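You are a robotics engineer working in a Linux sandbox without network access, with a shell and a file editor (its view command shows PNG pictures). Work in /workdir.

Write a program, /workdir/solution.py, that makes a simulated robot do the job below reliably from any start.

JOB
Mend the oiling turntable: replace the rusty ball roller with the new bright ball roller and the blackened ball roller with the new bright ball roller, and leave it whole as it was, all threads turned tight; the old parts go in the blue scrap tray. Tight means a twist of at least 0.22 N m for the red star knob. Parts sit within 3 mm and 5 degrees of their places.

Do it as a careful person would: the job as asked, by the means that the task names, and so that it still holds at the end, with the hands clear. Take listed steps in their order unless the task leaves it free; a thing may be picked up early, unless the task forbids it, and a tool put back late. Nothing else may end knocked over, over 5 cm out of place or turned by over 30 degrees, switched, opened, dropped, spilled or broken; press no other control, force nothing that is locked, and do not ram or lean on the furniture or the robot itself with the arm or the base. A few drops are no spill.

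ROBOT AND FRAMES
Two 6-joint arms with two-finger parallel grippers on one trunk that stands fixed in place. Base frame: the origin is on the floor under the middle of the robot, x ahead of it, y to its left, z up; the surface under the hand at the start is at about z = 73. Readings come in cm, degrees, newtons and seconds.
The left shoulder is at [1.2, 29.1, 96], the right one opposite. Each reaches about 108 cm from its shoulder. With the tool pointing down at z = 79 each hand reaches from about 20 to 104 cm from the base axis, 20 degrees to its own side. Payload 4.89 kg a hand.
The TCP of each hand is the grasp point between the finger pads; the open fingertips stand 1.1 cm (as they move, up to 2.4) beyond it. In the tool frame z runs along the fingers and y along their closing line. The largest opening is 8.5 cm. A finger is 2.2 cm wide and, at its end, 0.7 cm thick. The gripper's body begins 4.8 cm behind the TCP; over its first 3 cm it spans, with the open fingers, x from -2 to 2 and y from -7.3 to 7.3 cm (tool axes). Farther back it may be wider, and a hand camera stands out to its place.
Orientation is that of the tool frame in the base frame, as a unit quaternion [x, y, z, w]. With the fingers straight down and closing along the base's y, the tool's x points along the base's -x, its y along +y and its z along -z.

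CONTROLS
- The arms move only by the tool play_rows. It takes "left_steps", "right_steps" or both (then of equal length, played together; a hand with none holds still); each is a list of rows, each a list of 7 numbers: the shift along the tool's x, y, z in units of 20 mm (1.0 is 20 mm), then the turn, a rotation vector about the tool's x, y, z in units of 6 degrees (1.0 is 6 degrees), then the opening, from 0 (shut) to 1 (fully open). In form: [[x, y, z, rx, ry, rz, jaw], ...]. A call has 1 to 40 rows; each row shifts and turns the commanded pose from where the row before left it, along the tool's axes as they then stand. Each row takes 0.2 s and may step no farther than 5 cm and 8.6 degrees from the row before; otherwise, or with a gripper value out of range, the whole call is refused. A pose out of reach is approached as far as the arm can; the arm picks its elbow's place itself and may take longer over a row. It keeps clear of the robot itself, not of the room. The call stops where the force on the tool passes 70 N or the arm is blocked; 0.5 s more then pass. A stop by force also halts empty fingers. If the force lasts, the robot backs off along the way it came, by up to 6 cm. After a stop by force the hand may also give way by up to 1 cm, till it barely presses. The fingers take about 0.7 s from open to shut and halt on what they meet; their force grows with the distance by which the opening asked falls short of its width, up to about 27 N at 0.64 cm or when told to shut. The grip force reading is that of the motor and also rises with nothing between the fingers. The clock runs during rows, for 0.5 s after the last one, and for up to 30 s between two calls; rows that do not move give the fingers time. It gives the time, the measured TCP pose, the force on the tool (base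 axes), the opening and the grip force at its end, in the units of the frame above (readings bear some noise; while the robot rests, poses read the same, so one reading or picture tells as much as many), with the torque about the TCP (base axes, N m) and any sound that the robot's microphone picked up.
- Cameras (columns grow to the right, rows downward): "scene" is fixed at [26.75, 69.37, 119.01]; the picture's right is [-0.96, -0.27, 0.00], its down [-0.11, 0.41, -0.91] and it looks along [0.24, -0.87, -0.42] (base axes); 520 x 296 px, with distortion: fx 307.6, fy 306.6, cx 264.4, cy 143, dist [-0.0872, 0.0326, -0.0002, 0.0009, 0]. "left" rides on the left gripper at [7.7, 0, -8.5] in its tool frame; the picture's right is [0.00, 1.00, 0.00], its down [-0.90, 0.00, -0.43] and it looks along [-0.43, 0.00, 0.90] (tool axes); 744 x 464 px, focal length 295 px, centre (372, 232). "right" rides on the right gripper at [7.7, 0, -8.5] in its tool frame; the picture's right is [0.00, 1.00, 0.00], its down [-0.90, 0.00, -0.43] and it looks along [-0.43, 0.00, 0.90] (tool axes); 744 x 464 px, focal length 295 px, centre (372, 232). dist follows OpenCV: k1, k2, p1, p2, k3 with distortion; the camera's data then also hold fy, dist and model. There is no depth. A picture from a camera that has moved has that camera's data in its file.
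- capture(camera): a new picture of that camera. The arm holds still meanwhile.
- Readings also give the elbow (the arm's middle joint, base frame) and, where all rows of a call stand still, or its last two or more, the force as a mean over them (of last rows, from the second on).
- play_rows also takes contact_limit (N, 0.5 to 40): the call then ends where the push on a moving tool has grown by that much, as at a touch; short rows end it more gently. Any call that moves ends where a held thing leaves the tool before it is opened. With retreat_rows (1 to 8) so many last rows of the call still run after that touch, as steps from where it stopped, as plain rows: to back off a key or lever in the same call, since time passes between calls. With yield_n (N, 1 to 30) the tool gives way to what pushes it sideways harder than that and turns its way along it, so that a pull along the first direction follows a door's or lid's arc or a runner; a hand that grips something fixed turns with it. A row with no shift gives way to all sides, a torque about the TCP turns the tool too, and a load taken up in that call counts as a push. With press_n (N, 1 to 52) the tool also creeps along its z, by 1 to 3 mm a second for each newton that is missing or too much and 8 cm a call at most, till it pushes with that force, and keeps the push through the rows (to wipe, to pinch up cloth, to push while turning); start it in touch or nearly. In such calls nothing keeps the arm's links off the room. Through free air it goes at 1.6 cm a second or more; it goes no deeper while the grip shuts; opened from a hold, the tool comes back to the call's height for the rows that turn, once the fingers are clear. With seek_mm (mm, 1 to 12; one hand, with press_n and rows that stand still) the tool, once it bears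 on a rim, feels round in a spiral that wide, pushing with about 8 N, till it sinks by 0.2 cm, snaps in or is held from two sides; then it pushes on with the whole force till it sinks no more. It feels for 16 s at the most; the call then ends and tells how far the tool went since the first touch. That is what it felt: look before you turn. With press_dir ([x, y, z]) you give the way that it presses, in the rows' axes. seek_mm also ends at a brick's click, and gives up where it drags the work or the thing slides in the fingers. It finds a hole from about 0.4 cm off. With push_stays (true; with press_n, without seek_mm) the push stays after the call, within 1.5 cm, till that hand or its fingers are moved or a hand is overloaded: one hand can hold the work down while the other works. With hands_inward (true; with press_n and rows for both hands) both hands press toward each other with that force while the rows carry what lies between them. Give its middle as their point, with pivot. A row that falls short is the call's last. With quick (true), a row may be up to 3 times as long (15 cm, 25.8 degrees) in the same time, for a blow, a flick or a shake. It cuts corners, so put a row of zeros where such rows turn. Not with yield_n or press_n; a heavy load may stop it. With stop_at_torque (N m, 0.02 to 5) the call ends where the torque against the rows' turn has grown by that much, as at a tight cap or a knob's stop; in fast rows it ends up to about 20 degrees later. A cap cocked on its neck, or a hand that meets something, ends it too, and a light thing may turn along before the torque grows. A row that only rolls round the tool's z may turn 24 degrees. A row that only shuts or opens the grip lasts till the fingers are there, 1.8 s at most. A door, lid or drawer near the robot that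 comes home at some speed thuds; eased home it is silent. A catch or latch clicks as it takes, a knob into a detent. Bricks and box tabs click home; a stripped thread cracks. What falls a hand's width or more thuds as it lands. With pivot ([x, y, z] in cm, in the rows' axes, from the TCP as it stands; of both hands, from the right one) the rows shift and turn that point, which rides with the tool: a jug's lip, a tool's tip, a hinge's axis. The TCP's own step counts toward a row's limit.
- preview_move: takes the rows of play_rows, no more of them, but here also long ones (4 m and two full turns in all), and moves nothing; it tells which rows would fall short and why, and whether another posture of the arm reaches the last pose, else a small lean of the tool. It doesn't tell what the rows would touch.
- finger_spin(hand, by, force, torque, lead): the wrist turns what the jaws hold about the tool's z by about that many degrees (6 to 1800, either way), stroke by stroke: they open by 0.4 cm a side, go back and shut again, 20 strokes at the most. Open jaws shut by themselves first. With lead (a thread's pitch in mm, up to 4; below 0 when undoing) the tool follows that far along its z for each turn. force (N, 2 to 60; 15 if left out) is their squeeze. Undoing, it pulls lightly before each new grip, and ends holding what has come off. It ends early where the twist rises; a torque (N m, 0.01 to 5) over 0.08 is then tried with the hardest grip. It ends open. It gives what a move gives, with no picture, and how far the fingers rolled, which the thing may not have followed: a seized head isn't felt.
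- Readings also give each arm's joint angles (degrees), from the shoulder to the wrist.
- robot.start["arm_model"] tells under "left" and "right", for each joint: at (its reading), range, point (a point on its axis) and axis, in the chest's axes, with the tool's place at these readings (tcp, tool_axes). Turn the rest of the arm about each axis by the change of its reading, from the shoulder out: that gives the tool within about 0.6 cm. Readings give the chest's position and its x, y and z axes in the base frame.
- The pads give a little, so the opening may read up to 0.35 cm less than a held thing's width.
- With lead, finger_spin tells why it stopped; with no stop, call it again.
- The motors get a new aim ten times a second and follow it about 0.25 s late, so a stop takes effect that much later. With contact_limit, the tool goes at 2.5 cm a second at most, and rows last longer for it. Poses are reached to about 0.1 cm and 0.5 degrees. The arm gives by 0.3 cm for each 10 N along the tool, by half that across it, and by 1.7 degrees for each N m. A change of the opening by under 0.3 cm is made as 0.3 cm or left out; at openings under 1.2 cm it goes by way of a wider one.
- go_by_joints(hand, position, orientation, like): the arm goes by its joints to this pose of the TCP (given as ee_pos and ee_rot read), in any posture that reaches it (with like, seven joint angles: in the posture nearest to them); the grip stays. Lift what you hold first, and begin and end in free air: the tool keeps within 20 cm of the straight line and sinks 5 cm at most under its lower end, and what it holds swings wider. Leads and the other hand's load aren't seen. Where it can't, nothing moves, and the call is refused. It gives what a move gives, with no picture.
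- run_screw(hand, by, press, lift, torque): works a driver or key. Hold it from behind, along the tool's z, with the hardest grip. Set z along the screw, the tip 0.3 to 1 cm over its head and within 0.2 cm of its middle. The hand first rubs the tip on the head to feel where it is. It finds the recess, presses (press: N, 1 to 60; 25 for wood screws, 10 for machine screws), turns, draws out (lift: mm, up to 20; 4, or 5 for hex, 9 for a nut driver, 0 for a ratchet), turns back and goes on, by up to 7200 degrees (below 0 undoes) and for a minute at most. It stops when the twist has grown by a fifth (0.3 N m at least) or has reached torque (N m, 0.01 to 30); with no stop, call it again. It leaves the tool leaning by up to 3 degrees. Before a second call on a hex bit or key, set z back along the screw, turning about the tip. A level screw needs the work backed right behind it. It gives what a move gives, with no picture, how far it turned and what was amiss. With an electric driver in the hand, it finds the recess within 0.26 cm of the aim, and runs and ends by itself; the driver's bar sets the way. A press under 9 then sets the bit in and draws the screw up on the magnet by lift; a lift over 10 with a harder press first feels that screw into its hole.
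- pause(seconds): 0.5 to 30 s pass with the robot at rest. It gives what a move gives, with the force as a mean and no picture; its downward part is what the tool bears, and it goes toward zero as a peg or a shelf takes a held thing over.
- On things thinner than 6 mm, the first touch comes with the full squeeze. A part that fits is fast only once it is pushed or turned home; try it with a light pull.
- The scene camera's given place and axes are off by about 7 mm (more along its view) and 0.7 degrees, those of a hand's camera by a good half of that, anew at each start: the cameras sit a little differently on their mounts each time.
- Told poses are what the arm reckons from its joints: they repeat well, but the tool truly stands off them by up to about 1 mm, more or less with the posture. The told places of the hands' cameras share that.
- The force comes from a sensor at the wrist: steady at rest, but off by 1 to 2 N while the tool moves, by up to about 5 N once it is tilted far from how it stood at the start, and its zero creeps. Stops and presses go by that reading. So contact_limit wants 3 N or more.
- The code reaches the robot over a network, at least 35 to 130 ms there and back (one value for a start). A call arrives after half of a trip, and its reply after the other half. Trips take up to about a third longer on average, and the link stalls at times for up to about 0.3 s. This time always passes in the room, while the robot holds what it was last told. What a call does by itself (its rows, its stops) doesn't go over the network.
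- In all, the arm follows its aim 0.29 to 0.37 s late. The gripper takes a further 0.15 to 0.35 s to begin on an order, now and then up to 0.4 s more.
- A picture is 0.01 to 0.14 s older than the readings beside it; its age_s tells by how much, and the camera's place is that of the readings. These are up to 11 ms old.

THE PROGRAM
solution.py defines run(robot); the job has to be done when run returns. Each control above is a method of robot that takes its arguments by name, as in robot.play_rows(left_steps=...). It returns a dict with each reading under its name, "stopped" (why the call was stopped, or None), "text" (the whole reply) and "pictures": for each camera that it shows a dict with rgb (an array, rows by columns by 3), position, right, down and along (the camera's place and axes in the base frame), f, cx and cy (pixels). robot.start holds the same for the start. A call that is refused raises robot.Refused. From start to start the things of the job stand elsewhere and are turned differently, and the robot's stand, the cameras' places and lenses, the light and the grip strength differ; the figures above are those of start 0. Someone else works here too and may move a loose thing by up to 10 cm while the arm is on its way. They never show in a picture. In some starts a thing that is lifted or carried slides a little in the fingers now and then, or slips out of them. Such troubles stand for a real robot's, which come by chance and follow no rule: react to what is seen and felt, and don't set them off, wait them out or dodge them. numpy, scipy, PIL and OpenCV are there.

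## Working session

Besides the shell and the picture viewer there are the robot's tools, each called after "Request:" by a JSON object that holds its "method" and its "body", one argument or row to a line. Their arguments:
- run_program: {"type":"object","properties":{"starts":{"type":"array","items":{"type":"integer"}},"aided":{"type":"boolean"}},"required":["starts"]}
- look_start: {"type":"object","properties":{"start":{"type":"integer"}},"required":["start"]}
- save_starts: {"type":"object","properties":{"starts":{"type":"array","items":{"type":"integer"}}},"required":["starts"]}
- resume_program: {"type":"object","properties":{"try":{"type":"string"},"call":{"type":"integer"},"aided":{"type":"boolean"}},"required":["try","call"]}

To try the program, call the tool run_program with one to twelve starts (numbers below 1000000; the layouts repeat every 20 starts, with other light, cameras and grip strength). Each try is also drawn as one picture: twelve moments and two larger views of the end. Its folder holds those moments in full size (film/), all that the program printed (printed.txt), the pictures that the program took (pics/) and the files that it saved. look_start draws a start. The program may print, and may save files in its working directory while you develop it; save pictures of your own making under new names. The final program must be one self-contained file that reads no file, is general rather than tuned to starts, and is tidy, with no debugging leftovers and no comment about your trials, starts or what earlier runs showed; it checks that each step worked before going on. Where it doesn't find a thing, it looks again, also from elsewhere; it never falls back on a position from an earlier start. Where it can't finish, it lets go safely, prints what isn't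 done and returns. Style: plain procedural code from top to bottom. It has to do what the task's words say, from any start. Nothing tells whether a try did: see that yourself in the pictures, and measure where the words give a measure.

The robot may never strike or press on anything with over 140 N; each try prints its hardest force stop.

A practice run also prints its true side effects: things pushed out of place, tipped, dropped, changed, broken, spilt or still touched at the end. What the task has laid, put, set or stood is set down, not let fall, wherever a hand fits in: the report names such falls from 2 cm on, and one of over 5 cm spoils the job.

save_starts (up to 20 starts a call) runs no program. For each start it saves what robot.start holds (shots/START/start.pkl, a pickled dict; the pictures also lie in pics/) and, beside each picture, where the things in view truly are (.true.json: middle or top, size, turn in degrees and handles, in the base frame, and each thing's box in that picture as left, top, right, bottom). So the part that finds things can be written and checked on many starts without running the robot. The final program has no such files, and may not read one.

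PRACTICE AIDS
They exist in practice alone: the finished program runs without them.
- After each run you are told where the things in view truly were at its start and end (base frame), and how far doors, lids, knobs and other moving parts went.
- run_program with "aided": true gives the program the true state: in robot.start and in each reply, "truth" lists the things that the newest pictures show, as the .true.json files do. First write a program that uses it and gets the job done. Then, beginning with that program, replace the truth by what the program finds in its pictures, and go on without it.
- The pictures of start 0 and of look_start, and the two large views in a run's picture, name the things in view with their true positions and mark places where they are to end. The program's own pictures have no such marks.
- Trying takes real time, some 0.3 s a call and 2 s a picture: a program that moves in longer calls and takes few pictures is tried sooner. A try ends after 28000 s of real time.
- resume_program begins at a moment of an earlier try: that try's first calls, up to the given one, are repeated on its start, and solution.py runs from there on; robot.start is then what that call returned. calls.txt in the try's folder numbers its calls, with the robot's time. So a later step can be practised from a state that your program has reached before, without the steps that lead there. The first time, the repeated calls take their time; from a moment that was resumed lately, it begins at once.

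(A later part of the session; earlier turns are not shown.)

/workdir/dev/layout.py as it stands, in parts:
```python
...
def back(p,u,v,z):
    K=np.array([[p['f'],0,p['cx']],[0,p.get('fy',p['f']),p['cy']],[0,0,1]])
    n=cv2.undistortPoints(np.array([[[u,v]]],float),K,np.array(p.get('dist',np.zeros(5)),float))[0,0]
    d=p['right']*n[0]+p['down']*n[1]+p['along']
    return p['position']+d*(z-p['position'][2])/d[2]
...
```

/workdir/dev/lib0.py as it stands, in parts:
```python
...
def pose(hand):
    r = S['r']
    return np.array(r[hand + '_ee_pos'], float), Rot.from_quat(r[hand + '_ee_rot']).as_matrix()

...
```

```bash
cd /workdir/src; rm -f z_data.py; cat > a_head.py <<'E'
"""Mend the oiling turntable with the left hand.

Knob, washer and disc (with its bush) are parked on the bench, the two worn rollers are
exchanged, and the turntable is built up again. Lengths are in cm and angles in degrees.
A part's place is the middle of its underside, with its height counted from the bench.
"""
from types import SimpleNamespace

import cv2
import numpy as np
from scipy import ndimage
from scipy.optimize import least_squares
from scipy.spatial.transform import Rotation

DOWN = np.diag([-1.0, 1.0, -1.0])
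CAMERA = np.array([7.7, 0.0, -8.5])
FULL_GAP = 8.5
CLEAR = 15.5  # the empty hand passes over everything at this height

# Colours as (brightness, red over blue, green over both) against the grey of the bench.
COLOURS = {'steel': (0.15, -0.03, 0.0), 'rust': (-0.45, 0.73, -0.1), 'soot': (-0.75, 0.16, 0.02),
           'wood': (-0.1, 0.42, 0.05), 'red': (-0.3, 1.05, -0.55), 'blue': (-0.5, -0.95, 0.03),
           'yellow': (-0.05, 1.25, 0.38), 'green': (-0.55, -0.25, 0.35)}

# rings: round edges as (radius, height); face: a band of one colour as (inner, outer radius, height);
# grip: the TCP's height over the part's underside; width: what the fingers close on.
ROLLER = dict(rings=[(1.4, 2.22), (0.71, 2.45)], face=(0.8, 1.3, 2.35), radius=1.4, top=2.8, grip=3.75, width=2.78)
PARTS = {name: SimpleNamespace(**part) for name, part in {
    'knob': dict(rings=[(0.43, 2.1)], face=(0.6, 1.5, 2.1), colour='red', radius=2.1, top=2.1, grip=2.65, width=3.9),
    'washer': dict(rings=[(1.68, 0.4), (0.457, 0.4)], face=(0.6, 1.5, 0.4), colour='steel', radius=1.7, top=0.4,
                   grip=2.2, width=3.38),
    'disc': dict(rings=[(9.5, 1.14), (2.2, 2.56)], face=(3.0, 6.0, 1.2), colour='wood', radius=9.5, top=1.2,
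                 grip=3.5, width=4.4),
    'rusty roller': dict(ROLLER, colour='rust'),
    'blackened roller': dict(ROLLER, colour='soot'),
    'first new roller': dict(ROLLER, colour='steel'),
    'second new roller': dict(ROLLER, colour='steel')}.items()}
BASE_RINGS = [(10.0, 2.63), (0.305, 9.2)]
POCKET_RINGS = [(1.16, 1.2)]
BUSH_RINGS = [(1.3, 5.2), (0.45, 5.2)]
POCKET_CIRCLE = 6.82
SEAT = {'roller': 1.5, 'bush': 2.7, 'disc': 4.3, 'washer': 7.9, 'knob': 8.3}
STUD_TOP = 9.2
THREAD = 0.125
TIGHT = 0.22

CELL = 0.4
MAP_X, MAP_Y = np.arange(12, 84, CELL), np.arange(-62, 58, CELL)
CELLS = np.stack(np.meshgrid(MAP_X, MAP_Y, indexing='ij'), -1)
LEVELS = np.r_[0:13, 14:22:2]
UNSEEN = 28.0


class Mishap(Exception):
    """A step went wrong in a way that a new look and another try may mend."""


class Unfinished(Exception):
    """The job cannot go on."""


import time  # dev
T0 = time.time()  # dev
def log(job, *words):  # dev
    with open('log.txt', 'a') as f:  # dev
        print('%6.1f' % job.last['clock'], '#%d' % getattr(job, 'calls', 0), *[np.round(w, 2) if isinstance(w, (float, np.ndarray)) else w for w in words], file=f)  # dev
def true(job, name):  # dev
    key = {'first new roller': 'bright', 'second new roller': 'bright', 'rusty roller': 'rusty', 'blackened roller': 'blackened'}.get(name, name)  # dev
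    found = [t for t in getattr(job, 'truth', None) or [] if key in t['name'] and 'centre' in t]  # dev
    ref = job.places[name][:2] if name in job.places and name != getattr(job.held, 'name', None) else tcp(job)[:2]  # dev
    found.sort(key=lambda t: np.hypot(*(np.array(t['centre'][:2]) - ref)))  # dev
    return 'T %s y%s t%s' % (found[0]['centre'], found[0].get('yaw'), found[0].get('tilt')) if found else 'T -'  # dev
def feel(job):  # dev
    r = job.last  # dev
    return 'p %s F %s Tz %s gap %s gf %s J7 %s %s' % (tcp(job).round(2), r['left_force'], r['left_torque'][2], gap(job), r['left_gripper_force'], wrist(job), (r['stopped'] or '')[:70])  # dev
np.set_printoptions(suppress=True)  # dev
E
cat > b_motion.py <<'E'

# ---------------------------------------------------------------- moving the hand

def hand_axes(yaw, pitch=0.0):
    return Rotation.from_euler('ZY', [yaw, -pitch], degrees=True).as_matrix() @ DOWN


def tcp(job):
    return np.array(job.last['left_ee_pos'], float) - [0, 0, job.bench]


def axes(job):
    return Rotation.from_quat(job.last['left_ee_rot']).as_matrix()


def gap(job):
    return job.last['left_finger_gap']


def wrist(job):
    return job.last['left_joint angles'][-1]


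def heading(job):
    """The hand's yaw, counted on past a half turn as the wrist joint is."""
    side = axes(job)[:, 1]
    yaw = np.degrees(np.arctan2(-side[0], side[1]))
    return yaw + 360 * round((wrist(job) - job.last['left_joint angles'][0] - yaw) / 360)


def fingertip(opening):
    """How far the fingertips stand beyond the TCP."""
    return 1.08 + 5.7 * (np.sqrt(1 - (opening / 11.4 - 0.087) ** 2) - 0.753)


def with_jaw(rows, opening):
    return [[*map(float, row), float(opening / FULL_GAP)] for row in rows]


def play(job, rows, **options):
    """Play rows at the present opening. Returns whether they were stopped; notices a lost part."""
    for first in range(0, len(rows), 40):
        job.last = job.robot.play_rows(left_steps=with_jaw(rows[first:first + 40], job.opening), **options)
        job.calls += 1  # dev
        if 'microphone' in job.last['text'] or 'sound' in job.last['text']: log(job, 'SOUND', [l for l in job.last['text'].split('\n') if 'microphone' in l or 'sound' in l])  # dev
        if job.last['stopped'] and 'as was asked' not in job.last['stopped'] and 'amount asked' not in job.last['stopped']: log(job, 'STOP', job.last['stopped'], feel(job))  # dev
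        if job.held and (gap(job) < PARTS[job.held.name].width - 1.0 or 'left the tool' in (job.last['stopped'] or '')):
            name, job.held = job.held.name, None
            job.places[name] = np.r_[tcp(job)[:2], 0]
            raise Mishap(f'the {name} left the fingers')
        if job.last['stopped']:
            return True
    return False


def line_rows(start, start_axes, goal, goal_axes, step, swing=8):
    turn = Rotation.from_matrix(start_axes.T @ goal_axes).as_rotvec()
    count = int(np.ceil(max(1, np.linalg.norm(goal - start) / step, np.degrees(np.linalg.norm(turn)) / swing)))
    shift = start_axes.T @ (goal - start) / count / 2
    return [np.r_[Rotation.from_rotvec(-turn * i / count).apply(shift), np.degrees(turn) / count / 6]
            for i in range(count)]


def move(job, goal, step=4.0, **options):
    """Take the TCP along a straight line into the aimed attitude. Returns whether it arrived."""
    goal = np.array(goal, float)
    rows = line_rows(tcp(job), axes(job), goal, hand_axes(job.yaw, job.pitch), step)
    if np.linalg.norm(rows[-1][:3]) > 0.5 and not options:
        rows.append(np.zeros(6))
    return not play(job, rows, **options) and np.linalg.norm(tcp(job) - goal) < 0.6


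def go(job, goal, step=4.0):
    if not move(job, goal, step) and not move(job, goal, 1.0, contact_limit=5):
        log(job, 'SHORT', np.array(goal), job.last['text'].replace('\n', ' | ')[:900])  # dev
        raise Mishap('the hand did not get where it was sent')


def settle(job, goal, within=0.06):
    """Correct the hand's place until it is right to a fraction of a millimetre."""
    for _ in range(6):
        go(job, goal, 1.5)
        if np.linalg.norm((tcp(job) - goal)[:2]) < within:
            break


def lower(job, goal, force=4.0, step=0.4):
    """Go down gently until something is touched; returns how far above the goal that was."""
    move(job, goal, step, contact_limit=force)
    return tcp(job)[2] - goal[2]


def roll(job, by, advance=0.0, **options):
    """Turn about the fingers' axis, clockwise as seen from above."""
    count = int(np.ceil(abs(by) / 24))
    stopped = play(job, [[0, 0, advance / count / 2, 0, 0, by / count / 6]] * count, **options)
    job.yaw = heading(job)
    return stopped


def turn_to(job, yaw, pitch=0.0):
    """Aim at a new attitude. A wide turn is made on the spot, the rest with the next move."""
    if abs(heading(job) - yaw) > 30:
        if abs(job.pitch) > 3:
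            job.pitch = 0.0
            move(job, tcp(job))
        roll(job, heading(job) - yaw)
    job.yaw, job.pitch = yaw, pitch


def rise(job, height=CLEAR):
    if tcp(job)[2] < height - 0.3:
        go(job, np.r_[tcp(job)[:2], height], 1.5 if job.held else 3.0)


def set_opening(job, opening):
    if opening > 0:
        job.held = None
    if opening != job.opening:
        job.opening = opening
        play(job, [np.zeros(6)])


def within_reach(job, goal, yaw, pitch):
    """Whether the hand can turn to this attitude where it is, go over the goal and come down on it."""
    here, level, aimed = tcp(job), hand_axes(yaw), hand_axes(yaw, pitch)
    above = np.r_[goal[:2], max(goal[2], min(here[2], CLEAR))]
    rows = line_rows(here, axes(job), here, hand_axes(heading(job)), 400, 180)
    rows.append([0, 0, 0, 0, 0, (heading(job) - yaw) / 6])
    rows += line_rows(here, level, above, aimed, 400, 180) + line_rows(above, aimed, goal, aimed, 400, 180)
    job.calls += 1  # dev
    return job.robot.preview_move(left_steps=with_jaw(rows, job.opening))['every row is in reach']


def park_right_hand(job):
    """Stand the idle arm upright, with its shoulder turned away from the bench."""
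    here = np.array(job.last['right_ee_pos'], float)
    frame = Rotation.from_quat(job.last['right_ee_rot']).as_matrix()
    above, parked = np.array([55.0, -35.0, 125.0]), np.array([34.0, -20.0, 145.0])
    rows = line_rows(here, frame, above, frame, 4) + line_rows(above, frame, parked, frame, 4)
    job.last = job.robot.play_rows(right_steps=with_jaw(rows, FULL_GAP))
    job.calls += 1  # dev
    if np.linalg.norm(job.last['right_ee_pos'] - parked) > 5:
        raise Unfinished('the right arm did not get out of the way')

E
cat > c_vision.py <<'E'

# ---------------------------------------------------------------- pictures, colours and round edges

def look(job):
    reply = job.robot.capture(camera='left')
    job.truth = reply.get('truth'); job.calls += 1  # dev
    picture = reply['pictures']['left']
    return SimpleNamespace(
        image=cv2.GaussianBlur(picture['rgb'].astype(np.float32), (0, 0), 0.6),
        position=np.array(picture['position']), f=picture['f'], middle=np.array([picture['cx'], picture['cy']]),
        frame=np.column_stack([picture['right'], picture['down'], picture['along']]), axes=axes(job), gap=gap(job))


def project(job, view, points):
    """Pixels of points, allowing for the camera's true shift and turn from its told pose."""
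    told = (points + [0, 0, job.bench] - view.position) @ view.frame
    seen = (told - job.mount[:3]) @ Rotation.from_rotvec(job.mount[3:]).as_matrix()
    return view.middle + view.f * seen[..., :2] / np.maximum(seen[..., 2:], 0.1)


def sample(image, pixels, border=cv2.BORDER_REPLICATE):
    return cv2.remap(image.astype(np.float32, copy=False), pixels.astype(np.float32), None, cv2.INTER_CUBIC,
                     borderMode=border)


def plane(xs, ys, height):
    return np.stack(np.meshgrid(xs, ys, [height], indexing='ij'), -1)[:, :, 0]


def circle(angles, centre, radius, lean=np.eye(3)):
    return centre + radius * np.stack([np.cos(angles), np.sin(angles), 0 * angles], -1) @ lean.T


def unhidden(job, view):
    """The pixels that the hand itself does not cover."""
    half, tip = view.gap / 2, fingertip(view.gap)
    finger = [(half - 0.2, tip + 0.2), (half + 1.0, tip + 0.2), (half - 0.2, tip - 4), (half + 2.0, tip - 4)]
    link = [(half + 0.2, tip - 3.8), (half + 2.2, tip - 3.6), (7.0, -6.8), (1.5, -8)]
    blocks = [[(x, side * y, z) for x in (-wide, wide) for y, z in outline]
              for side in (-1, 1) for wide, outline in ((1.3, finger), (1.7, link))]
    blocks.append([(x, y, z) for x in (-2, 2.2) for y in (-4, 4) for z in (-5.6, -8)])
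    hand = np.zeros(view.image.shape[:2], np.uint8)
    for block in blocks:
        corners = project(job, view, view.position - [0, 0, job.bench] + (np.array(block) - CAMERA) @ view.axes.T)
        cv2.fillConvexPoly(hand, cv2.convexHull(np.clip(corners, -3000, 3000).astype(np.int32)), 1)
    return ~ndimage.binary_dilation(hand, iterations=4)


def in_sight(job, view, points):
    return sample(unhidden(job, view), project(job, view, points), cv2.BORDER_CONSTANT) > 0.5


def tints(image):
    """Brightness and two colour differences, all as logarithms."""
    red, green, blue = np.moveaxis(np.log(np.maximum(image, 0) + 12.0), -1, 0)
    return np.stack([(red + green + blue) / 3, red - blue, green - (red + blue) / 2], -1)


def shows(job, view, points, colour):
    """Where the picture, at these points, is nearer to this colour than to any other."""
    seen = (tints(sample(view.image, project(job, view, points))) - job.grey).astype(np.float32)
    apart = {name: ((seen - np.float32(tint)) ** 2) @ np.float32([0.25, 1, 4]) for name, tint in COLOURS.items()}
    return apart[colour] <= np.minimum.reduce(list(apart.values()))


def ring_map(job, view, xs, ys, radius, height):
    """For each place on a level, how well the picture's edges follow a circle round it (up to 1)."""
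    cell = xs[1] - xs[0]
    pad = int(radius / cell) + 3
    wider = [v[0] + cell * np.arange(-pad, len(v) + pad) for v in (xs, ys)]
    level = sample(view.image, project(job, view, plane(*wider, height)))
    gx, gy = cv2.Sobel(level, -1, 0, 1) / 8, cv2.Sobel(level, -1, 1, 0) / 8
    xx, yy, xy = (gx * gx).sum(2), (gy * gy).sum(2), (gx * gy).sum(2)
    strength = xx + yy + (60 * cell) ** 2
    dx, dy = np.mgrid[-pad:pad + 1, -pad:pad + 1] * cell
    weight = np.exp(-0.5 * ((np.hypot(dx, dy) - radius) / (0.6 * cell)) ** 2)
    weight, angle = weight / weight.sum(), 2 * np.arctan2(dy, dx)
    score = (cv2.filter2D((xx - yy) / strength, -1, weight * np.cos(angle))
             + cv2.filter2D(2 * xy / strength, -1, weight * np.sin(angle)))
    return score[pad:-pad, pad:-pad]


def rings_map(job, view, xs, ys, rings, foot):
    return np.mean([ring_map(job, view, xs, ys, radius, foot + height) for radius, height in rings], 0)


def best_rings(job, views, rings, near, span, cell, feet=None):
    """The place near a point that best shows these rings, and its score."""
    xs, ys = (v + np.arange(-span, span, cell) for v in near[:2])
    feet = [near[2]] if feet is None else feet
    score = np.array([np.mean([rings_map(job, view, xs, ys, rings, foot) for view in views], 0) for foot in feet])
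    k, i, j = np.unravel_index(score.argmax(), score.shape)
    return np.array([xs[i], ys[j], feet[k]]), score[k, i, j]


def ring_edges(job, view, ring, reach):
    """The strongest edges within reach pixels of a circle: their angles, pixels and normals."""
    angles = np.linspace(0, 2 * np.pi, 120 if ring[1] > 3 else 40, endpoint=False)
    pixels = project(job, view, circle(angles, *ring))
    along = project(job, view, circle(angles + 1e-3, *ring)) - pixels
    normals = along[:, ::-1] * [1, -1] / np.linalg.norm(along, axis=1)[:, None]
    offsets = np.arange(-reach, reach + 0.01, 0.25)
    outer, inner = (sample(view.image, pixels[:, None] + (offsets[:, None] + half) * normals[:, None])
                    for half in (0.5, -0.5))
    slope = np.linalg.norm(outer - inner, axis=2)
    peak, row = slope.argmax(1), np.arange(len(angles))
    good = (peak > 0) & (peak < len(offsets) - 1) & (slope.max(1) > 5)
    good &= ((pixels > 4) & (pixels < np.array(view.image.shape[1::-1]) - 5)).all(1)
    peak = np.clip(peak, 1, len(offsets) - 2)
    before, at, after = (slope[row, peak + k] for k in (-1, 0, 1))
    offset = offsets[peak] + 0.25 * np.clip((before - after) / (2 * (before - 2 * at + after) - 1e-6), -1, 1)
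    return angles[good], (pixels + offset[:, None] * normals)[good], normals[good]


def soften(errors, scale):
    """Errors as a least-squares fit should count them: those far beyond the scale hardly pull."""
    return np.sign(errors) * np.sqrt(np.log1p((errors / scale) ** 2))


def fit_edges(views, model, guess, spreads, reaches):
    """Adjust the numbers of a model, which gives a camera and circles, until the circles lie on edges.

    Returns the numbers and the share of the circles' outline that agrees with them.
    """
    numbers = guess
    for reach in reaches:
        camera, rings = model(numbers)
        edges = [[ring_edges(camera, view, ring, min(reach, 2.5 + ring[1])) for ring in rings] for view in views]

        def errors(trial):
            camera, rings = model(trial)
            return np.concatenate([
                soften(((project(camera, view, circle(angles, *ring)) - pixels) * normals).sum(1), 0.4)
                for view, found in zip(views, edges) for ring, (angles, pixels, normals) in zip(rings, found)])

        numbers = least_squares(lambda trial: np.r_[errors(trial), (trial - guess) / spreads], numbers).x
    outline = len(views) * sum(120 if ring[1] > 3 else 40 for ring in rings)
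    return numbers, np.sum(abs(errors(numbers)) < 1.2) / outline


def fit_rings(job, views, rings, foot, height_spread=1e-3, lean=0.0, lean_spread=1e-3):
    """Refine a round part's place, and its lean about the hand's closing line."""
    def model(numbers):
        turned = Rotation.from_rotvec(np.radians(numbers[3]) * views[-1].axes[:, 1]).as_matrix()
        return job, [(numbers[:3] + height * turned[:, 2], radius, turned) for radius, height in rings]

    numbers, share = fit_edges(views, model, np.r_[foot, lean], np.array([1, 1, height_spread, lean_spread]), (3, 2, 1.25))
    return numbers[:3], numbers[3], share


def measure(job, views, rings, near, span=0.8):
    """The exact place of rings that are expected near a point and at its height."""
    foot, score = best_rings(job, views, rings, near, span, 0.06 if span < 1.5 else 0.12)
    foot, _, share = fit_rings(job, views, rings, foot)
    log(job, '   measure', rings[0], foot, 'moved', foot - near, 'score', float(score), 'share', float(share))  # dev
    if score < 0.2:
        raise Mishap('a part is not where it was last seen')
    return foot

E
cat > d_map.py <<'E'

# ---------------------------------------------------------------- what stands on the bench

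def bare_bench(job, view):
    """The pixels that show the bare grey bench (the widest smooth patch of that colour), and its tint."""
    tint = tints(cv2.GaussianBlur(view.image, (0, 0), 0.9))
    light = np.ascontiguousarray(tint[..., 0])
    slope = np.hypot(cv2.Sobel(light, -1, 1, 0), cv2.Sobel(light, -1, 0, 1)) / 8
    seen = unhidden(job, view)
    usual = np.zeros(3)
    for spread in (0.25, 0.1, 0.06):
        off = np.linalg.norm((tint - usual) * [0, 1, 2], axis=2)
        grey = seen & (slope < 0.028) & (off < spread) & (light > 4.3)
        if grey.sum() < 3000:
            return np.zeros_like(seen), np.full(3, np.nan)
        usual = np.median(tint[grey], 0)
    alike = seen & (off < 0.13) & (light > usual[0] - 0.8)
    labels, _ = ndimage.label(ndimage.binary_opening(alike & (slope < 0.028), iterations=2))
    bare = labels == 1 + np.bincount(labels.ravel(), minlength=2)[1:].argmax()
    bare = ndimage.binary_dilation(bare, iterations=5, mask=alike & (slope < 0.06))
    holes, count = ndimage.label(~bare)
    specks = (np.bincount(holes.ravel()) < 120) & (ndimage.maximum(slope, holes, np.arange(count + 1)) < 0.08)
    return bare | specks[holes], usual


def distances(place):
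    return np.linalg.norm(CELLS - place[:2], axis=2)


def cones(job, foot):
    angles = np.radians(job.cone_angle + np.array([0, 120, 240]))
    return circle(angles, foot, 7.5)


def tray_offsets(job, points):
    """How far points lie from the tray's middle, along its length and across it."""
    return abs((points[..., :2] - job.tray.middle) @ job.tray.axes)


def map_bench(job, views):
    """How high things may stand in each cell: the lowest level there through which bare bench is seen."""
    job.heights = np.full(CELLS.shape[:2], UNSEEN)
    for view in views:
        bare, _ = bare_bench(job, view)
        for level in LEVELS:
            free = sample(bare, project(job, view, plane(MAP_X, MAP_Y, level)), cv2.BORDER_CONSTANT) > 0.6
            job.heights[free & (job.heights > level)] = level
    job.heights[distances(job.stud) < 10.6] = 0
    job.heights[(tray_offsets(job, CELLS) < [7.3, 5.8]).all(2)] = 0
    for name, foot in job.places.items():
        reach, under = (3.6, 1.8) if 0.3 < foot[2] < 1 else (PARTS[name].radius + 0.6, 0)
        near = distances(foot) < reach
        job.heights[near] = np.minimum(job.heights[near], under)


def obstacles(job, without=None):
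    """The map with the things of the job standing where they were last seen."""
    posts = [(job.stud, 10.0, 2.7), (job.stud, 0.7, STUD_TOP)]
    for name, foot in job.places.items():
        if name != without:
            posts.append((foot, PARTS[name].radius, foot[2] + PARTS[name].top))
        if name == 'disc' and not (job.held and job.held.name == name):
            posts += [(cone, radius, foot[2] + top) for cone in cones(job, foot) for radius, top in ((1.4, 4), (0.8, 7))]
            posts += [] if name == without else [(foot, 2.2, foot[2] + (2.7 if foot[2] > 3 else 5.2))]
    heights = job.heights.copy()
    offsets = tray_offsets(job, CELLS)
    heights[(offsets < [6.7, 5.2]).all(2)] = 3.0
    heights[(offsets < [6.0, 4.5]).all(2)] = 0.4
    for place, radius, top in posts:
        heights = np.maximum(heights, top * (distances(place) <= radius))
    return heights


def free_spot(job, name, room, reserved=None):
    """The spot nearest to the turntable with about this much bare bench all round it."""
    bare = obstacles(job, name) == 0
    if reserved is not None:
        bare &= distances(reserved) > PARTS['disc'].radius + 0.5
    free = ndimage.distance_transform_edt(np.pad(bare, 1))[1:-1, 1:-1] * CELL
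    handy = (CELLS[..., 0] > 28) & (distances(np.array([6, 42])) > 34) & (distances(np.array([6, 42])) < 85)
    cost = np.where(handy, distances(job.stud) + 12 * np.maximum(room - free, 0), np.inf)
    best = np.unravel_index(cost.argmin(), cost.shape)
    log(job, 'spot', name, CELLS[best], 'free', float(free[best]))  # dev
    if free[best] < PARTS[name].radius - 0.2:
        raise Unfinished(f'there is no room on the bench for the {name}')
    return np.r_[CELLS[best], 0]


def hand_outline(opening):
    """Points on the underside of the hand, in the tool's frame."""
    half, tip = opening / 2, fingertip(opening)
    side = [(1.1, half + 0.8, tip), (0, half + 0.8, tip), (1.1, half, tip), (1.2, half + 1.3, tip - 2),
            (1.3, half + 2, tip - 3.5), (1.7, half / 2 + 4.2, -3.2), (2, 6.3 + 0.12 * opening, -4.8),
            (0, 6.3 + 0.12 * opening, -4.8), (2, 2, -4.8), (3.8, 3.8, -7)]
    camera = [(x, y, -6.3) for x in (6, 9.5) for y in (-2.2, 0, 2.2)]
    return np.array([(a * x, b * y, z) for x, y, z in side for a in (-1, 1) for b in (-1, 1)] + camera)


def choose_attitude(job, name, goal, pitches, liked=0.0):
    """The yaw and pitch at which the open hand has most room at a place that the arm can reach."""
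    heights = obstacles(job, name)
    near = (distances(goal) < 14) & (heights > 0)
    outline = hand_outline(PARTS[name].width + 1.6)
    options = []
    for pitch in pitches:
        for yaw in range(-170, 101, 10):
            points = goal + outline @ hand_axes(yaw, pitch).T
            apart = np.linalg.norm(CELLS[near] - points[:, None, :2], axis=2)
            room = np.where(heights[near] > points[:, 2:] - 0.1, apart, 9).min(1, initial=9)
            merit = min(room.min(), 2.0) + 0.3 * np.minimum(room, 2.0).mean() - 0.002 * abs(yaw - liked)
            options.append((merit - 0.1 * abs(pitch - pitches[0]), room.min(), yaw, pitch))
    for merit, room, yaw, pitch in sorted(options, reverse=True):
        if within_reach(job, goal, yaw, pitch):
            log(job, 'attitude', name, yaw, float(pitch), 'room', float(room))  # dev
            return yaw, pitch
    raise Unfinished(f'the hand cannot reach the place of the {name}')


def carry(job, goal):
    """Take the held part over a place, no higher than it takes to pass over what is in the way."""
    part = PARTS[job.held.name]
    start, way = tcp(job)[:2], goal[:2] - tcp(job)[:2]
    along = np.clip((CELLS - start) @ way / max(way @ way, 1e-6), 0, 1)
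    aside = np.linalg.norm(CELLS - start - along[..., None] * way, axis=2)
    heights = np.clip(obstacles(job, job.held.name), 4.3, 11.5)
    hang = job.held.offset[2] + (1.65 if job.held.name == 'disc' else 0)
    height = 1.0 + max(heights[aside < reach].max() + under
                       for reach, under in ((max(part.radius + 0.5, 3.8), hang), (7.5, -1.5), (10.5, -6.0)))
    rise(job, height)
    go(job, np.r_[goal[:2], max(height, tcp(job)[2])], 2.0)
    log(job, 'carried', job.held.name, feel(job))  # dev

E
rm e_map.py d_calib.py
cat > e_find.py <<'E'

# ---------------------------------------------------------------- finding things

def survey(job, shift=0.0):
    """Pictures of the whole bench."""
    rise(job, 26)
    set_opening(job, FULL_GAP)
    views = []
    for x, y, z, yaw, pitch in ((40, 16, 38, 0, 5), (44, 30, 38, 0, -15), (44, 0, 38, 0, -15), (38, -27, 36, 0, -10),
                                (28, -18, 35, 0, 5), (33, -14, 32, -90, 0), (33, -42, 32, 90, 0)):
        turn_to(job, yaw, pitch)
        move(job, np.array([x + shift, y + 2 * shift, z]) - hand_axes(yaw, pitch) @ CAMERA)
        views.append(look(job))
    return views


def views_of(job, place, height=16.0, yaw=0.0):
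    """Two pictures of a place from above, a hand's width apart."""
    rise(job)
    turn_to(job, yaw)
    job.opening = FULL_GAP
    ahead, left = hand_axes(yaw)[:2, :2].T * [[-1], [1]]
    spots = [place[:2] + 2.5 * ahead + aside * left for aside in (6, -3)]
    views = []
    for spot in sorted(spots, key=lambda spot: np.linalg.norm(spot - tcp(job)[:2])):
        move(job, np.r_[spot, height])
        views.append(look(job))
    return views


def pockets(job):
    return circle(np.radians(job.pocket_angle + 72 * np.arange(5)), np.r_[job.stud[:2], SEAT['roller']], POCKET_CIRCLE)


def spot_part(job, views, name, xs, ys, feet, taken=()):
    """The place in an area that shows a part's rings and colour best, if any does."""
    part, cell = PARTS[name], xs[1] - xs[0]
    inner, outer, face_height = part.face
    pad = int(outer / cell)
    radii = np.hypot(*np.mgrid[-pad:pad + 1, -pad:pad + 1]) * cell
    band = ((radii > inner) & (radii < outer)).astype(np.float32)
    allowed = np.ones((len(xs), len(ys)), bool)
    for place in taken:
        allowed &= np.linalg.norm(plane(xs, ys, 0)[..., :2] - place[:2], axis=2) > 0.8
    best, best_score = None, 0.0
    for foot in feet:
        face = plane(xs, ys, foot + face_height)
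        total = count = 0
        for view in views:
            seen = in_sight(job, view, face)
            coloured = cv2.filter2D(np.float32(shows(job, view, face, part.colour)), -1, band / band.sum())
            total = total + seen * np.minimum(coloured / 0.6, 1) ** 2 * rings_map(job, view, xs, ys, part.rings, foot)
            count = count + seen
        score = allowed * total / np.maximum(count, min(2, len(views)))
        i, j = np.unravel_index(score.argmax(), score.shape)
        if score[i, j] > best_score:
            best, best_score = np.array([xs[i], ys[j], foot]), score[i, j]
    log(job, '   spot', name, best, 'score', float(best_score))  # dev
    return best if best_score > 0.3 else None


def others(job, name):
    """The places of everything that could be taken for this part."""
    taken = [foot for other, foot in job.places.items() if other != name and PARTS[other].colour == PARTS[name].colour]
    return taken + (list(pockets(job)[job.sound]) if 'new' in name else [])


def spot_near(job, views, name, near, span, feet):
    cell = 0.2 if name == 'disc' else 0.08 if span < 3 else 0.12
    xs, ys = (v + np.arange(-span, span, cell) for v in near[:2])
    return spot_part(job, views, name, xs, ys, feet, others(job, name))


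def spot_anywhere(job, views, name):
    cell = 0.3 if name == 'disc' else 0.15
    xs, ys = np.arange(16, 70, cell), np.arange(-52, 42, cell)
    return spot_part(job, views, name, xs, ys, (0, 0.6), others(job, name))


def find(job, name):
    """Look for a part where it was last, then round about, from other sides and over the whole bench."""
    near = job.places[name]
    any_height = np.arange(0, 9.1, 0.5)
    for span, height, yaw in ((2, 16, 0), (14, 22, 0), (14, 22, 80), (14, 22, -90), (None, 0, 0)):
        if span is None:
            near = spot_anywhere(job, survey(job), name)
            if near is None:
                break
            span, height = 2, 16
        views = views_of(job, near, height + 4 * (name == 'disc'), yaw)
        feet = near[2] + np.array([-0.6, -0.3, 0, 0.3, 0.6]) if span < 3 else any_height
        foot = spot_near(job, views, name, near, span, feet[feet > -0.2])
        if foot is not None and span > 3:
            views = views_of(job, foot, 16 + 4 * (name == 'disc'), yaw)
            foot = spot_near(job, views, name, foot, 1.5, foot[2] + np.array([-0.3, 0, 0.3]))
        if foot is not None:
            job.places[name], _, share = fit_rings(job, views, PARTS[name].rings, foot, 1.0)
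            log(job, 'FOUND', name, job.places[name], 'share', float(share), true(job, name))  # dev
            if name == 'disc':
                job.cone_angle = cone_angle(job, views)
            return job.places[name]
    raise Unfinished(f'the {name} is nowhere to be seen')


def cone_angle(job, views):
    """The direction of one of the disc's three cones."""
    angles = np.radians(np.arange(360))
    points = circle(angles, job.places['disc'] + [0, 0, 2], 7.5)[None]
    yellow = sum(shows(job, view, points, 'yellow')[0] for view in views)
    return np.degrees(np.angle(np.sum(yellow * np.exp(3j * angles)))) / 3


def spot_tray(job, views):
    """The blue tray's middle and axes, from where all pictures see it at the height of its rim."""
    xs, ys = np.arange(14, 72, 0.2), np.arange(-50, 50, 0.2)
    rim = plane(xs, ys, 3.0)
    seen = [in_sight(job, view, rim) for view in views]
    blue = sum(shows(job, view, rim, 'blue') & sight for view, sight in zip(views, seen))
    labels, _ = ndimage.label(ndimage.binary_fill_holes((blue > 0) & (blue > 0.75 * sum(seen))))
    sizes = np.bincount(labels.ravel())
    for label in 1 + np.argsort(-sizes[1:])[:3]:
        middle, sides, angle = cv2.minAreaRect(rim[labels == label][:, :2].astype(np.float32))
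        log(job, 'tray', np.array(middle), np.array(sides), float(angle), true(job, 'blue scrap'))  # dev
        if abs(max(sides) - 13) < 1.6 and abs(min(sides) - 10) < 1.6:
            angle = np.radians(angle + 90 * (sides[1] > sides[0]))
            return SimpleNamespace(middle=np.array(middle),
                                   axes=np.array([[np.cos(angle), -np.sin(angle)], [np.sin(angle), np.cos(angle)]]))
    return None


def find_tray(job):
    for height, yaw in ((22, 0), (28, -90)):
        tray = spot_tray(job, views_of(job, job.tray.middle, height, yaw))
        if tray:
            break
    job.tray = tray or spot_tray(job, survey(job)) or job.tray
    if not tray and not spot_tray(job, views_of(job, job.tray.middle, 22)):
        raise Unfinished('the blue tray is nowhere to be seen')


def read_base(job):
    """Measure the bare base, and tell the colour of the roller in each pocket (None if there is none)."""
    views = views_of(job, job.stud, 19)
    try:
        job.stud = measure(job, views, BASE_RINGS, job.stud, 2)
    except Mishap:
        job.stud = best_rings(job, views_of(job, job.stud, 28), BASE_RINGS[:1], job.stud, 12, 0.25)[0]
        views = views_of(job, job.stud, 19)
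        job.stud = measure(job, views, BASE_RINGS, job.stud, 2)
    xs, ys = (v + np.arange(-7.5, 7.5, 0.1) for v in job.stud[:2])
    filled, empty = (np.mean([rings_map(job, view, xs, ys, rings, SEAT['roller']) for view in views], 0)
                     for rings in (ROLLER['rings'], POCKET_RINGS))
    turns = job.pocket_angle + np.arange(-36, 36, 0.25)
    spots = (circle(np.radians(turns[:, None] + 72 * np.arange(5)), 7.5, POCKET_CIRCLE)[..., :2] / 0.1).transpose(2, 0, 1)
    filled, empty = (ndimage.map_coordinates(score, spots, order=1) for score in (filled, empty))
    best = (np.maximum(filled, 0.8 * empty)).sum(1).argmax()
    job.pocket_angle = turns[best]
    colours = []
    for pocket, score in zip(pockets(job), filled[best]):
        face = np.stack([circle(np.linspace(0, 6.2, 30), pocket + [0, 0, 2.35], radius) for radius in (0.9, 1.05, 1.2)])
        votes = {colour: sum(shows(job, view, face, colour).sum() for view in views) for colour in ('steel', 'rust', 'soot')}
        colours.append(max(votes, key=votes.get) if score > 0.4 else None)
        log(job, '   pocket', pocket, 'score', float(score), {k: int(v) for k, v in votes.items()}, np.median(tints(sample(views[0].image, project(job, views[0], face))).reshape(-1, 3), 0) - job.grey)  # dev
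    log(job, 'BASE', job.stud, float(job.pocket_angle), colours, true(job, 'base'))  # dev
    return colours


# ---------------------------------------------------------------- getting to know the scene

def fit_mount(job, views):
    """Solve for the camera's mount and the stud's place from the knob's hole and the disc's rim."""
    marks = [(radius, SEAT[name] + height) for name in ('knob', 'disc') for radius, height in PARTS[name].rings[:1]]
    spreads = np.r_[0.4, 0.4, 0.4, 0.007, 0.007, 0.007, 1, 1, 0.02, 0.02]
    guess = np.r_[np.zeros(6), job.stud[:2], 0, 0]

    def model(numbers):
        camera = SimpleNamespace(mount=numbers[:6], bench=job.bench)
        middles = numbers[6:8], numbers[6:8] + numbers[8:]
        return camera, [(np.r_[middle, height], radius) for middle, (radius, height) in zip(middles, marks)]

    def middles_seen(numbers):
        camera, rings = model(numbers)
        return np.ravel([[project(camera, view, middle) for middle, _ in rings] for view in views])

    found = np.ravel([[project(job, view, best_rings(job, [view], [mark], job.stud, 2.2, cell)[0] + [0, 0, mark[1]])
                       for mark, cell in zip(marks, (0.05, 0.15))] for view in views])
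    rough = least_squares(lambda trial: np.r_[4 * soften(middles_seen(trial) - found, 4), (trial - guess) / spreads], guess).x
    numbers, share = fit_edges(views, model, rough, spreads, (6, 3, 1.5))
    job.mount, job.stud = numbers[:6], np.r_[numbers[6:8], 0]
    log(job, 'mount', numbers[:3], numbers[3:6] * 100, 'stud', job.stud, 'disc', numbers[8:], 'bench', float(job.bench), 'share', float(share), true(job, 'base'))  # dev
    return share > 0.55


def calibrate(job):
    """Find the camera's true place by looking at the turntable from all sides, and the bench's height by touch."""
    move(job, job.stud + [0, 0, 24])
    views = []
    for yaw, aside in ((90, 5), (0, -5), (-90, 5), (-170, -5)):
        turn_to(job, yaw)
        for place in sorted([job.stud + [0, 0, 15], job.stud + [-1, 0, 22] + aside * hand_axes(yaw)[:, 1]],
                            key=lambda place: np.linalg.norm(place - tcp(job))):
            go(job, place)
            views.append(look(job))
    if not fit_mount(job, views):
        return False
    go(job, job.stud + [0, 0, CLEAR])
    turn_to(job, 0)
    set_opening(job, 0)
    on_knob = job.stud + [0, 0, SEAT['knob'] + PARTS['knob'].top + fingertip(0) - 0.03]
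    go(job, on_knob + [0, 0, 1.5])
    higher = lower(job, on_knob - [0, 0, 1.5], 3, 0.1) - 1.5
    if not job.last['stopped']:
        return False
    job.bench += higher
    rise(job)
    if not fit_mount(job, views):
        return False
    job.places.update({name: job.stud + [0, 0, SEAT[name]] for name in ('knob', 'washer', 'disc')})
    job.cone_angle = job.first_cone_angle = cone_angle(job, views)
    return True


def get_bearings(job):
    park_right_hand(job)
    for shift in (0, 4, -4):
        views = survey(job, shift)
        job.grey = np.nanmedian([bare_bench(job, view)[1] for view in views], 0)
        job.stud, score = best_rings(job, views[:5], [(9.5, SEAT['disc'] + 1.14)], np.array([48, -5, 0]), 35, 0.4)
        log(job, 'turntable', job.stud, float(score), 'grey', job.grey)  # dev
        if score < 0.15 or not calibrate(job):
            continue
        job.tray = spot_tray(job, views)
        for name in ('first new roller', 'second new roller'):
            job.places.pop(name, None)
            foot = spot_anywhere(job, views, name)
            if foot is not None:
                job.places[name] = foot
        if job.tray and len(job.places) == 5:
            map_bench(job, views)
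            return
    raise Unfinished('the turntable, the tray and both new rollers were not all found')

E
cat > f_handle.py <<'E'

# ---------------------------------------------------------------- taking and placing parts

def hold(job, name, foot):
    """Note how a part that stands upright at this place lies in the hand."""
    job.held = SimpleNamespace(name=name, offset=axes(job).T @ (foot - tcp(job)), pitch=job.pitch)


def close_on(job, name):
    set_opening(job, 0)
    log(job, 'closed', name, feel(job))  # dev
    if abs(gap(job) - PARTS[name].width) > 0.4:
        raise Mishap(f'the fingers did not close on the {name}')


def hand_for(job, foot):
    """Where the TCP has to be for the held part to stand at this place."""
    return foot - hand_axes(job.yaw, job.pitch) @ job.held.offset


def take(job, name):
    """Grip a part that has just been found, with a last look from right above it."""
    part, foot = PARTS[name], job.places[name]
    up = np.array([0, 0, 1.0])
    yaw, pitch = choose_attitude(job, name, foot + part.grip * up, (0, 12, -12))
    turn_to(job, yaw, pitch)
    job.opening = part.width + 1.6
    go(job, np.r_[foot[:2], CLEAR])
    go(job, foot + (part.grip + (5.5 if name == 'disc' else 3.5)) * up)
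    foot = job.places[name] = measure(job, [look(job)], part.rings, foot)
    settle(job, foot + (part.grip + 1.6) * up, 0.09)
    if name == 'washer' and foot[2] < SEAT['washer'] - 0.5:
        touching = foot + fingertip(job.opening) * up
        if lower(job, touching - 0.5 * up, 3, 0.15) > 0.75:
            raise Mishap('a finger came down on the washer')
        foot[2] = tcp(job)[2] - fingertip(gap(job))
        go(job, foot + (fingertip(part.width) + 0.05) * up)
    elif lower(job, foot + part.grip * up, 5) > 0.4:
        raise Mishap(f'a finger met something beside the {name}')
    close_on(job, name)
    hold(job, name, foot)
    check_hold(job, 1e-3)


def check_hold(job, give=0.02):
    """See how the part lies in the fingers now, and aim the hand so that it hangs upright."""
    name, part = job.held.name, PARTS[job.held.name]
    view = look(job)
    expected = tcp(job) + axes(job) @ job.held.offset
    foot, score = best_rings(job, [view], part.rings, expected, 1.0, 0.12 if name == 'disc' else 0.05)
    fixed, _, share = fit_rings(job, [view], part.rings, foot)
    loose, lean, loose_share = fit_rings(job, [view], part.rings, foot, 1.0, 0.0, 5.0)  # dev
    log(job, 'HOLD', name, 'score', float(score), 'fixed', axes(job).T @ (fixed - expected), float(share), 'loose', axes(job).T @ (loose - expected), float(lean), float(loose_share), 'offset', job.held.offset, 'at', fixed, true(job, name))  # dev
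    job.held.offset = axes(job).T @ (fixed - tcp(job))
    return view


def let_go(job):
    name = job.held.name
    job.places[name] = tcp(job) + axes(job) @ job.held.offset
    set_opening(job, PARTS[name].width + 1.4)
    log(job, 'let go', name, job.places[name], feel(job))  # dev


def carry_to(job, foot, liked=None):
    """Carry the held part over a place and turn the hand so that it has room there."""
    name = job.held.name
    carry(job, foot)
    yaw, pitch = choose_attitude(job, name, hand_for(job, foot), [job.held.pitch], job.yaw if liked is None else liked)
    turn_to(job, yaw, pitch)
    go(job, np.r_[hand_for(job, foot)[:2], tcp(job)[2]])


def set_down(job, foot):
    """Lower the held part until it stands, and let go of it."""
    goal = hand_for(job, foot)
    go(job, goal + [0, 0, 3.0 if job.held.name == 'disc' else 2.0], 1.5)
    high = lower(job, goal - [0, 0, 0.5], 3, 0.3) - 0.5
    log(job, 'set down', job.held.name, float(high), feel(job))  # dev
    if high > 1.5:
        raise Mishap(f'the {job.held.name} met something on its way down')
    let_go(job)


def put_aside(job):
    """Stand what the hand holds on a free spot, and open the hand."""
    if job.held:
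        spot = free_spot(job, job.held.name, PARTS[job.held.name].radius + 4)
        carry(job, spot)
        set_down(job, spot)
    elif job.opening == 0:
        set_opening(job, min(gap(job) + 1.5, FULL_GAP))
    rise(job)


def bring(job, name, is_there, put, pick_up=take):
    """Move a part until a look shows that it is where it belongs."""
    for _ in range(8):
        try:
            put_aside(job)
            if is_there(find(job, name)):
                return
            pick_up(job, name)
            put()
        except Mishap as mishap:
            print(f'Trying again: {mishap}.')
            log(job, 'MISHAP', mishap, feel(job))  # dev
    raise Unfinished(f'the {name} could not be brought to its place')


def nudges(step):
    """Small shifts to try, nearest first, when a part misses its seat."""
    yield np.zeros(3)
    for radius, count in ((step, 6), (2 * step, 10)):
        yield from circle(np.arange(count) * 2 * np.pi * (count // 2 + 1 if count > 6 else 1) / count + np.pi, 0, radius)


def fit_onto(job, seat, rim, step, deep):
    """Lower the held part into its seat. It first has to pass a rim this much higher, and counts as in below deep."""
    for nudge in nudges(step):
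        goal = hand_for(job, seat) + nudge
        settle(job, goal + [0, 0, rim + 0.4])
        high = lower(job, goal - [0, 0, 0.3], 3.5, 0.15) - 0.3
        log(job, 'fit', job.held.name, 'nudge', nudge, 'high', float(high), feel(job))  # dev
        if high < deep:
            return
        go(job, tcp(job) + [0, 0, 0.5])
    raise Mishap(f'the {job.held.name} does not go onto its seat')

E
cat > g_steps.py <<'E'

# ---------------------------------------------------------------- the knob's thread

def regrip_knob(job, height, wrist_angle):
    """Open, wind the wrist back, and grip the knob again where the camera sees it."""
    part = PARTS['knob']
    set_opening(job, part.width + 1.4)
    roll(job, wrist(job) - wrist_angle)
    job.stud = measure(job, [look(job)], part.rings, job.stud + [0, 0, height]) * [1, 1, 0]
    settle(job, job.stud + [0, 0, height + part.grip], 0.1)
    close_on(job, 'knob')


def knob_is_caught(job):
    """Pull lightly: a knob that is on its thread holds the hand back."""
    here = tcp(job)
    caught = not move(job, here + [0, 0, 0.5], 0.07, contact_limit=2.5)
    log(job, 'pull', caught, feel(job))  # dev
    return caught


def unscrew(job, name):
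    """Take the knob, turning it off the stud if it is on it."""
    foot = job.places[name]
    if np.linalg.norm((foot - job.stud)[:2]) > 0.6 or foot[2] < SEAT[name] - 0.5:
        return take(job, name)
    height = max(foot[2], SEAT[name]) if foot[2] > SEAT[name] + 0.2 else SEAT[name]
    job.opening = PARTS[name].width + 1.4
    go(job, np.r_[job.stud[:2], CLEAR])
    lower(job, job.stud + [0, 0, height + PARTS[name].grip], 5)
    for stroke in range(14):
        regrip_knob(job, height, -165)
        if stroke == 0:
            play(job, [[0, 0, 0, 0, 0, -1]] * 8, press_n=8)
            log(job, 'broke', feel(job))  # dev
        by = 165 - wrist(job)
        roll(job, -by, -THREAD * by / 360)
        log(job, 'undone', feel(job))  # dev
        height = min(height + THREAD * 330 / 360, STUD_TOP)
        if not knob_is_caught(job):
            hold(job, name, job.stud + [0, 0, tcp(job)[2] - PARTS[name].grip])
            return
    raise Unfinished('the knob does not come off')


def start_thread(job):
    """Set the held knob on the stud and turn it under a light push until it has caught."""
    for nudge in nudges(0.1):
        rise(job, STUD_TOP + 1.2 + PARTS['knob'].grip)
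        turn_to(job, heading(job) + 160 - wrist(job), job.held.pitch)
        go(job, tcp(job))
        check_hold(job)
        goal = hand_for(job, job.stud + [0, 0, STUD_TOP]) + nudge
        settle(job, goal + [0, 0, 0.4])
        high = lower(job, goal - [0, 0, 0.6], 3, 0.1) - 0.6
        log(job, 'knob on', float(high), feel(job))  # dev
        roll(job, 320, press_n=4, pivot=[*map(float, job.held.offset)])
        log(job, 'knob turned', feel(job))  # dev
        height = tcp(job)[2] - job.held.offset[2]
        if knob_is_caught(job):
            job.held = None
            return height
    raise Mishap('the knob does not catch its thread')


def run_down(job, height):
    """Turn the knob down, stroke by stroke, until it meets the washer."""
    for _ in range(14):
        regrip_knob(job, height, 160)
        seated = roll(job, 320, THREAD * 320 / 360, stop_at_torque=0.12) if height > SEAT['knob'] + 0.2 else \
            play(job, [[0, 0, 0, 0, 0, 1.33]] * 40, press_n=15, stop_at_torque=0.1)
        log(job, 'run down', float(height), seated, feel(job))  # dev
        if seated and height < SEAT['knob'] + 0.35:
            return
        height = max(height - THREAD * (160 - wrist(job)) / 360, SEAT['knob'])
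    raise Unfinished('the knob does not run down its thread')


def tighten(job):
    """Twist the seated knob in small steps, pushing down so that the base stays put."""
    for _ in range(4):
        set_opening(job, PARTS['knob'].width + 1.4)
        idle = job.last['left_torque'][2]
        regrip_knob(job, SEAT['knob'], 60)
        play(job, [np.zeros(6)] * 4, press_n=15, push_stays=True)
        twists = [0.0]
        while len(twists) < 40 and max(twists) < 1.36 * TIGHT and twists[-1] > max(twists) - 0.05:
            play(job, [[0, 0, 0, 0, 0, 0.25]] * 2 + [np.zeros(6)] * 2, press_n=15, push_stays=True)
            twists.append(abs(job.last['left_torque'][2] - idle))
        log(job, 'twists', idle, np.array(twists), feel(job))  # dev
        job.twist = max(job.twist, *twists)
        play(job, [[0, 0, 0, 0, 0, -0.2]] * 2, press_n=15)
        if job.twist > 1.15 * TIGHT:
            break
    set_opening(job, PARTS['knob'].width + 1.4)
    if job.twist < TIGHT:
        raise Unfinished(f'the knob took a twist of only {job.twist:.2f} N m')


# ---------------------------------------------------------------- the steps of the job

def on_stud(job, foot, name, slack=0.25):
    return np.linalg.norm((foot - job.stud)[:2]) < 0.3 and abs(foot[2] - SEAT[name]) < slack


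def park(job, name, pick_up=take):
    """Stand a part of the turntable on the bench, keeping the best spot free for the disc."""
    def is_there(foot):
        clear = name == 'disc' or np.linalg.norm((foot - disc_spot)[:2]) > 13
        return clear and foot[2] < 0.3 and np.linalg.norm((foot - job.stud)[:2]) > 10 + PARTS[name].radius - 1

    def put():
        spot = disc_spot if name == 'disc' else free_spot(job, name, 7.5, disc_spot)
        if name == 'disc':
            carry(job, spot)
        else:
            carry(job, tcp(job))
            turn_to(job, 0, job.held.pitch)
            carry_to(job, spot)
        check_hold(job)
        set_down(job, spot)

    disc_spot = free_spot(job, 'disc', 12)
    bring(job, name, is_there, put, pick_up)


def identify_rollers(job):
    for _ in range(3):
        colours = read_base(job)
        if colours.count('rust') == 1 and colours.count('soot') == 1:
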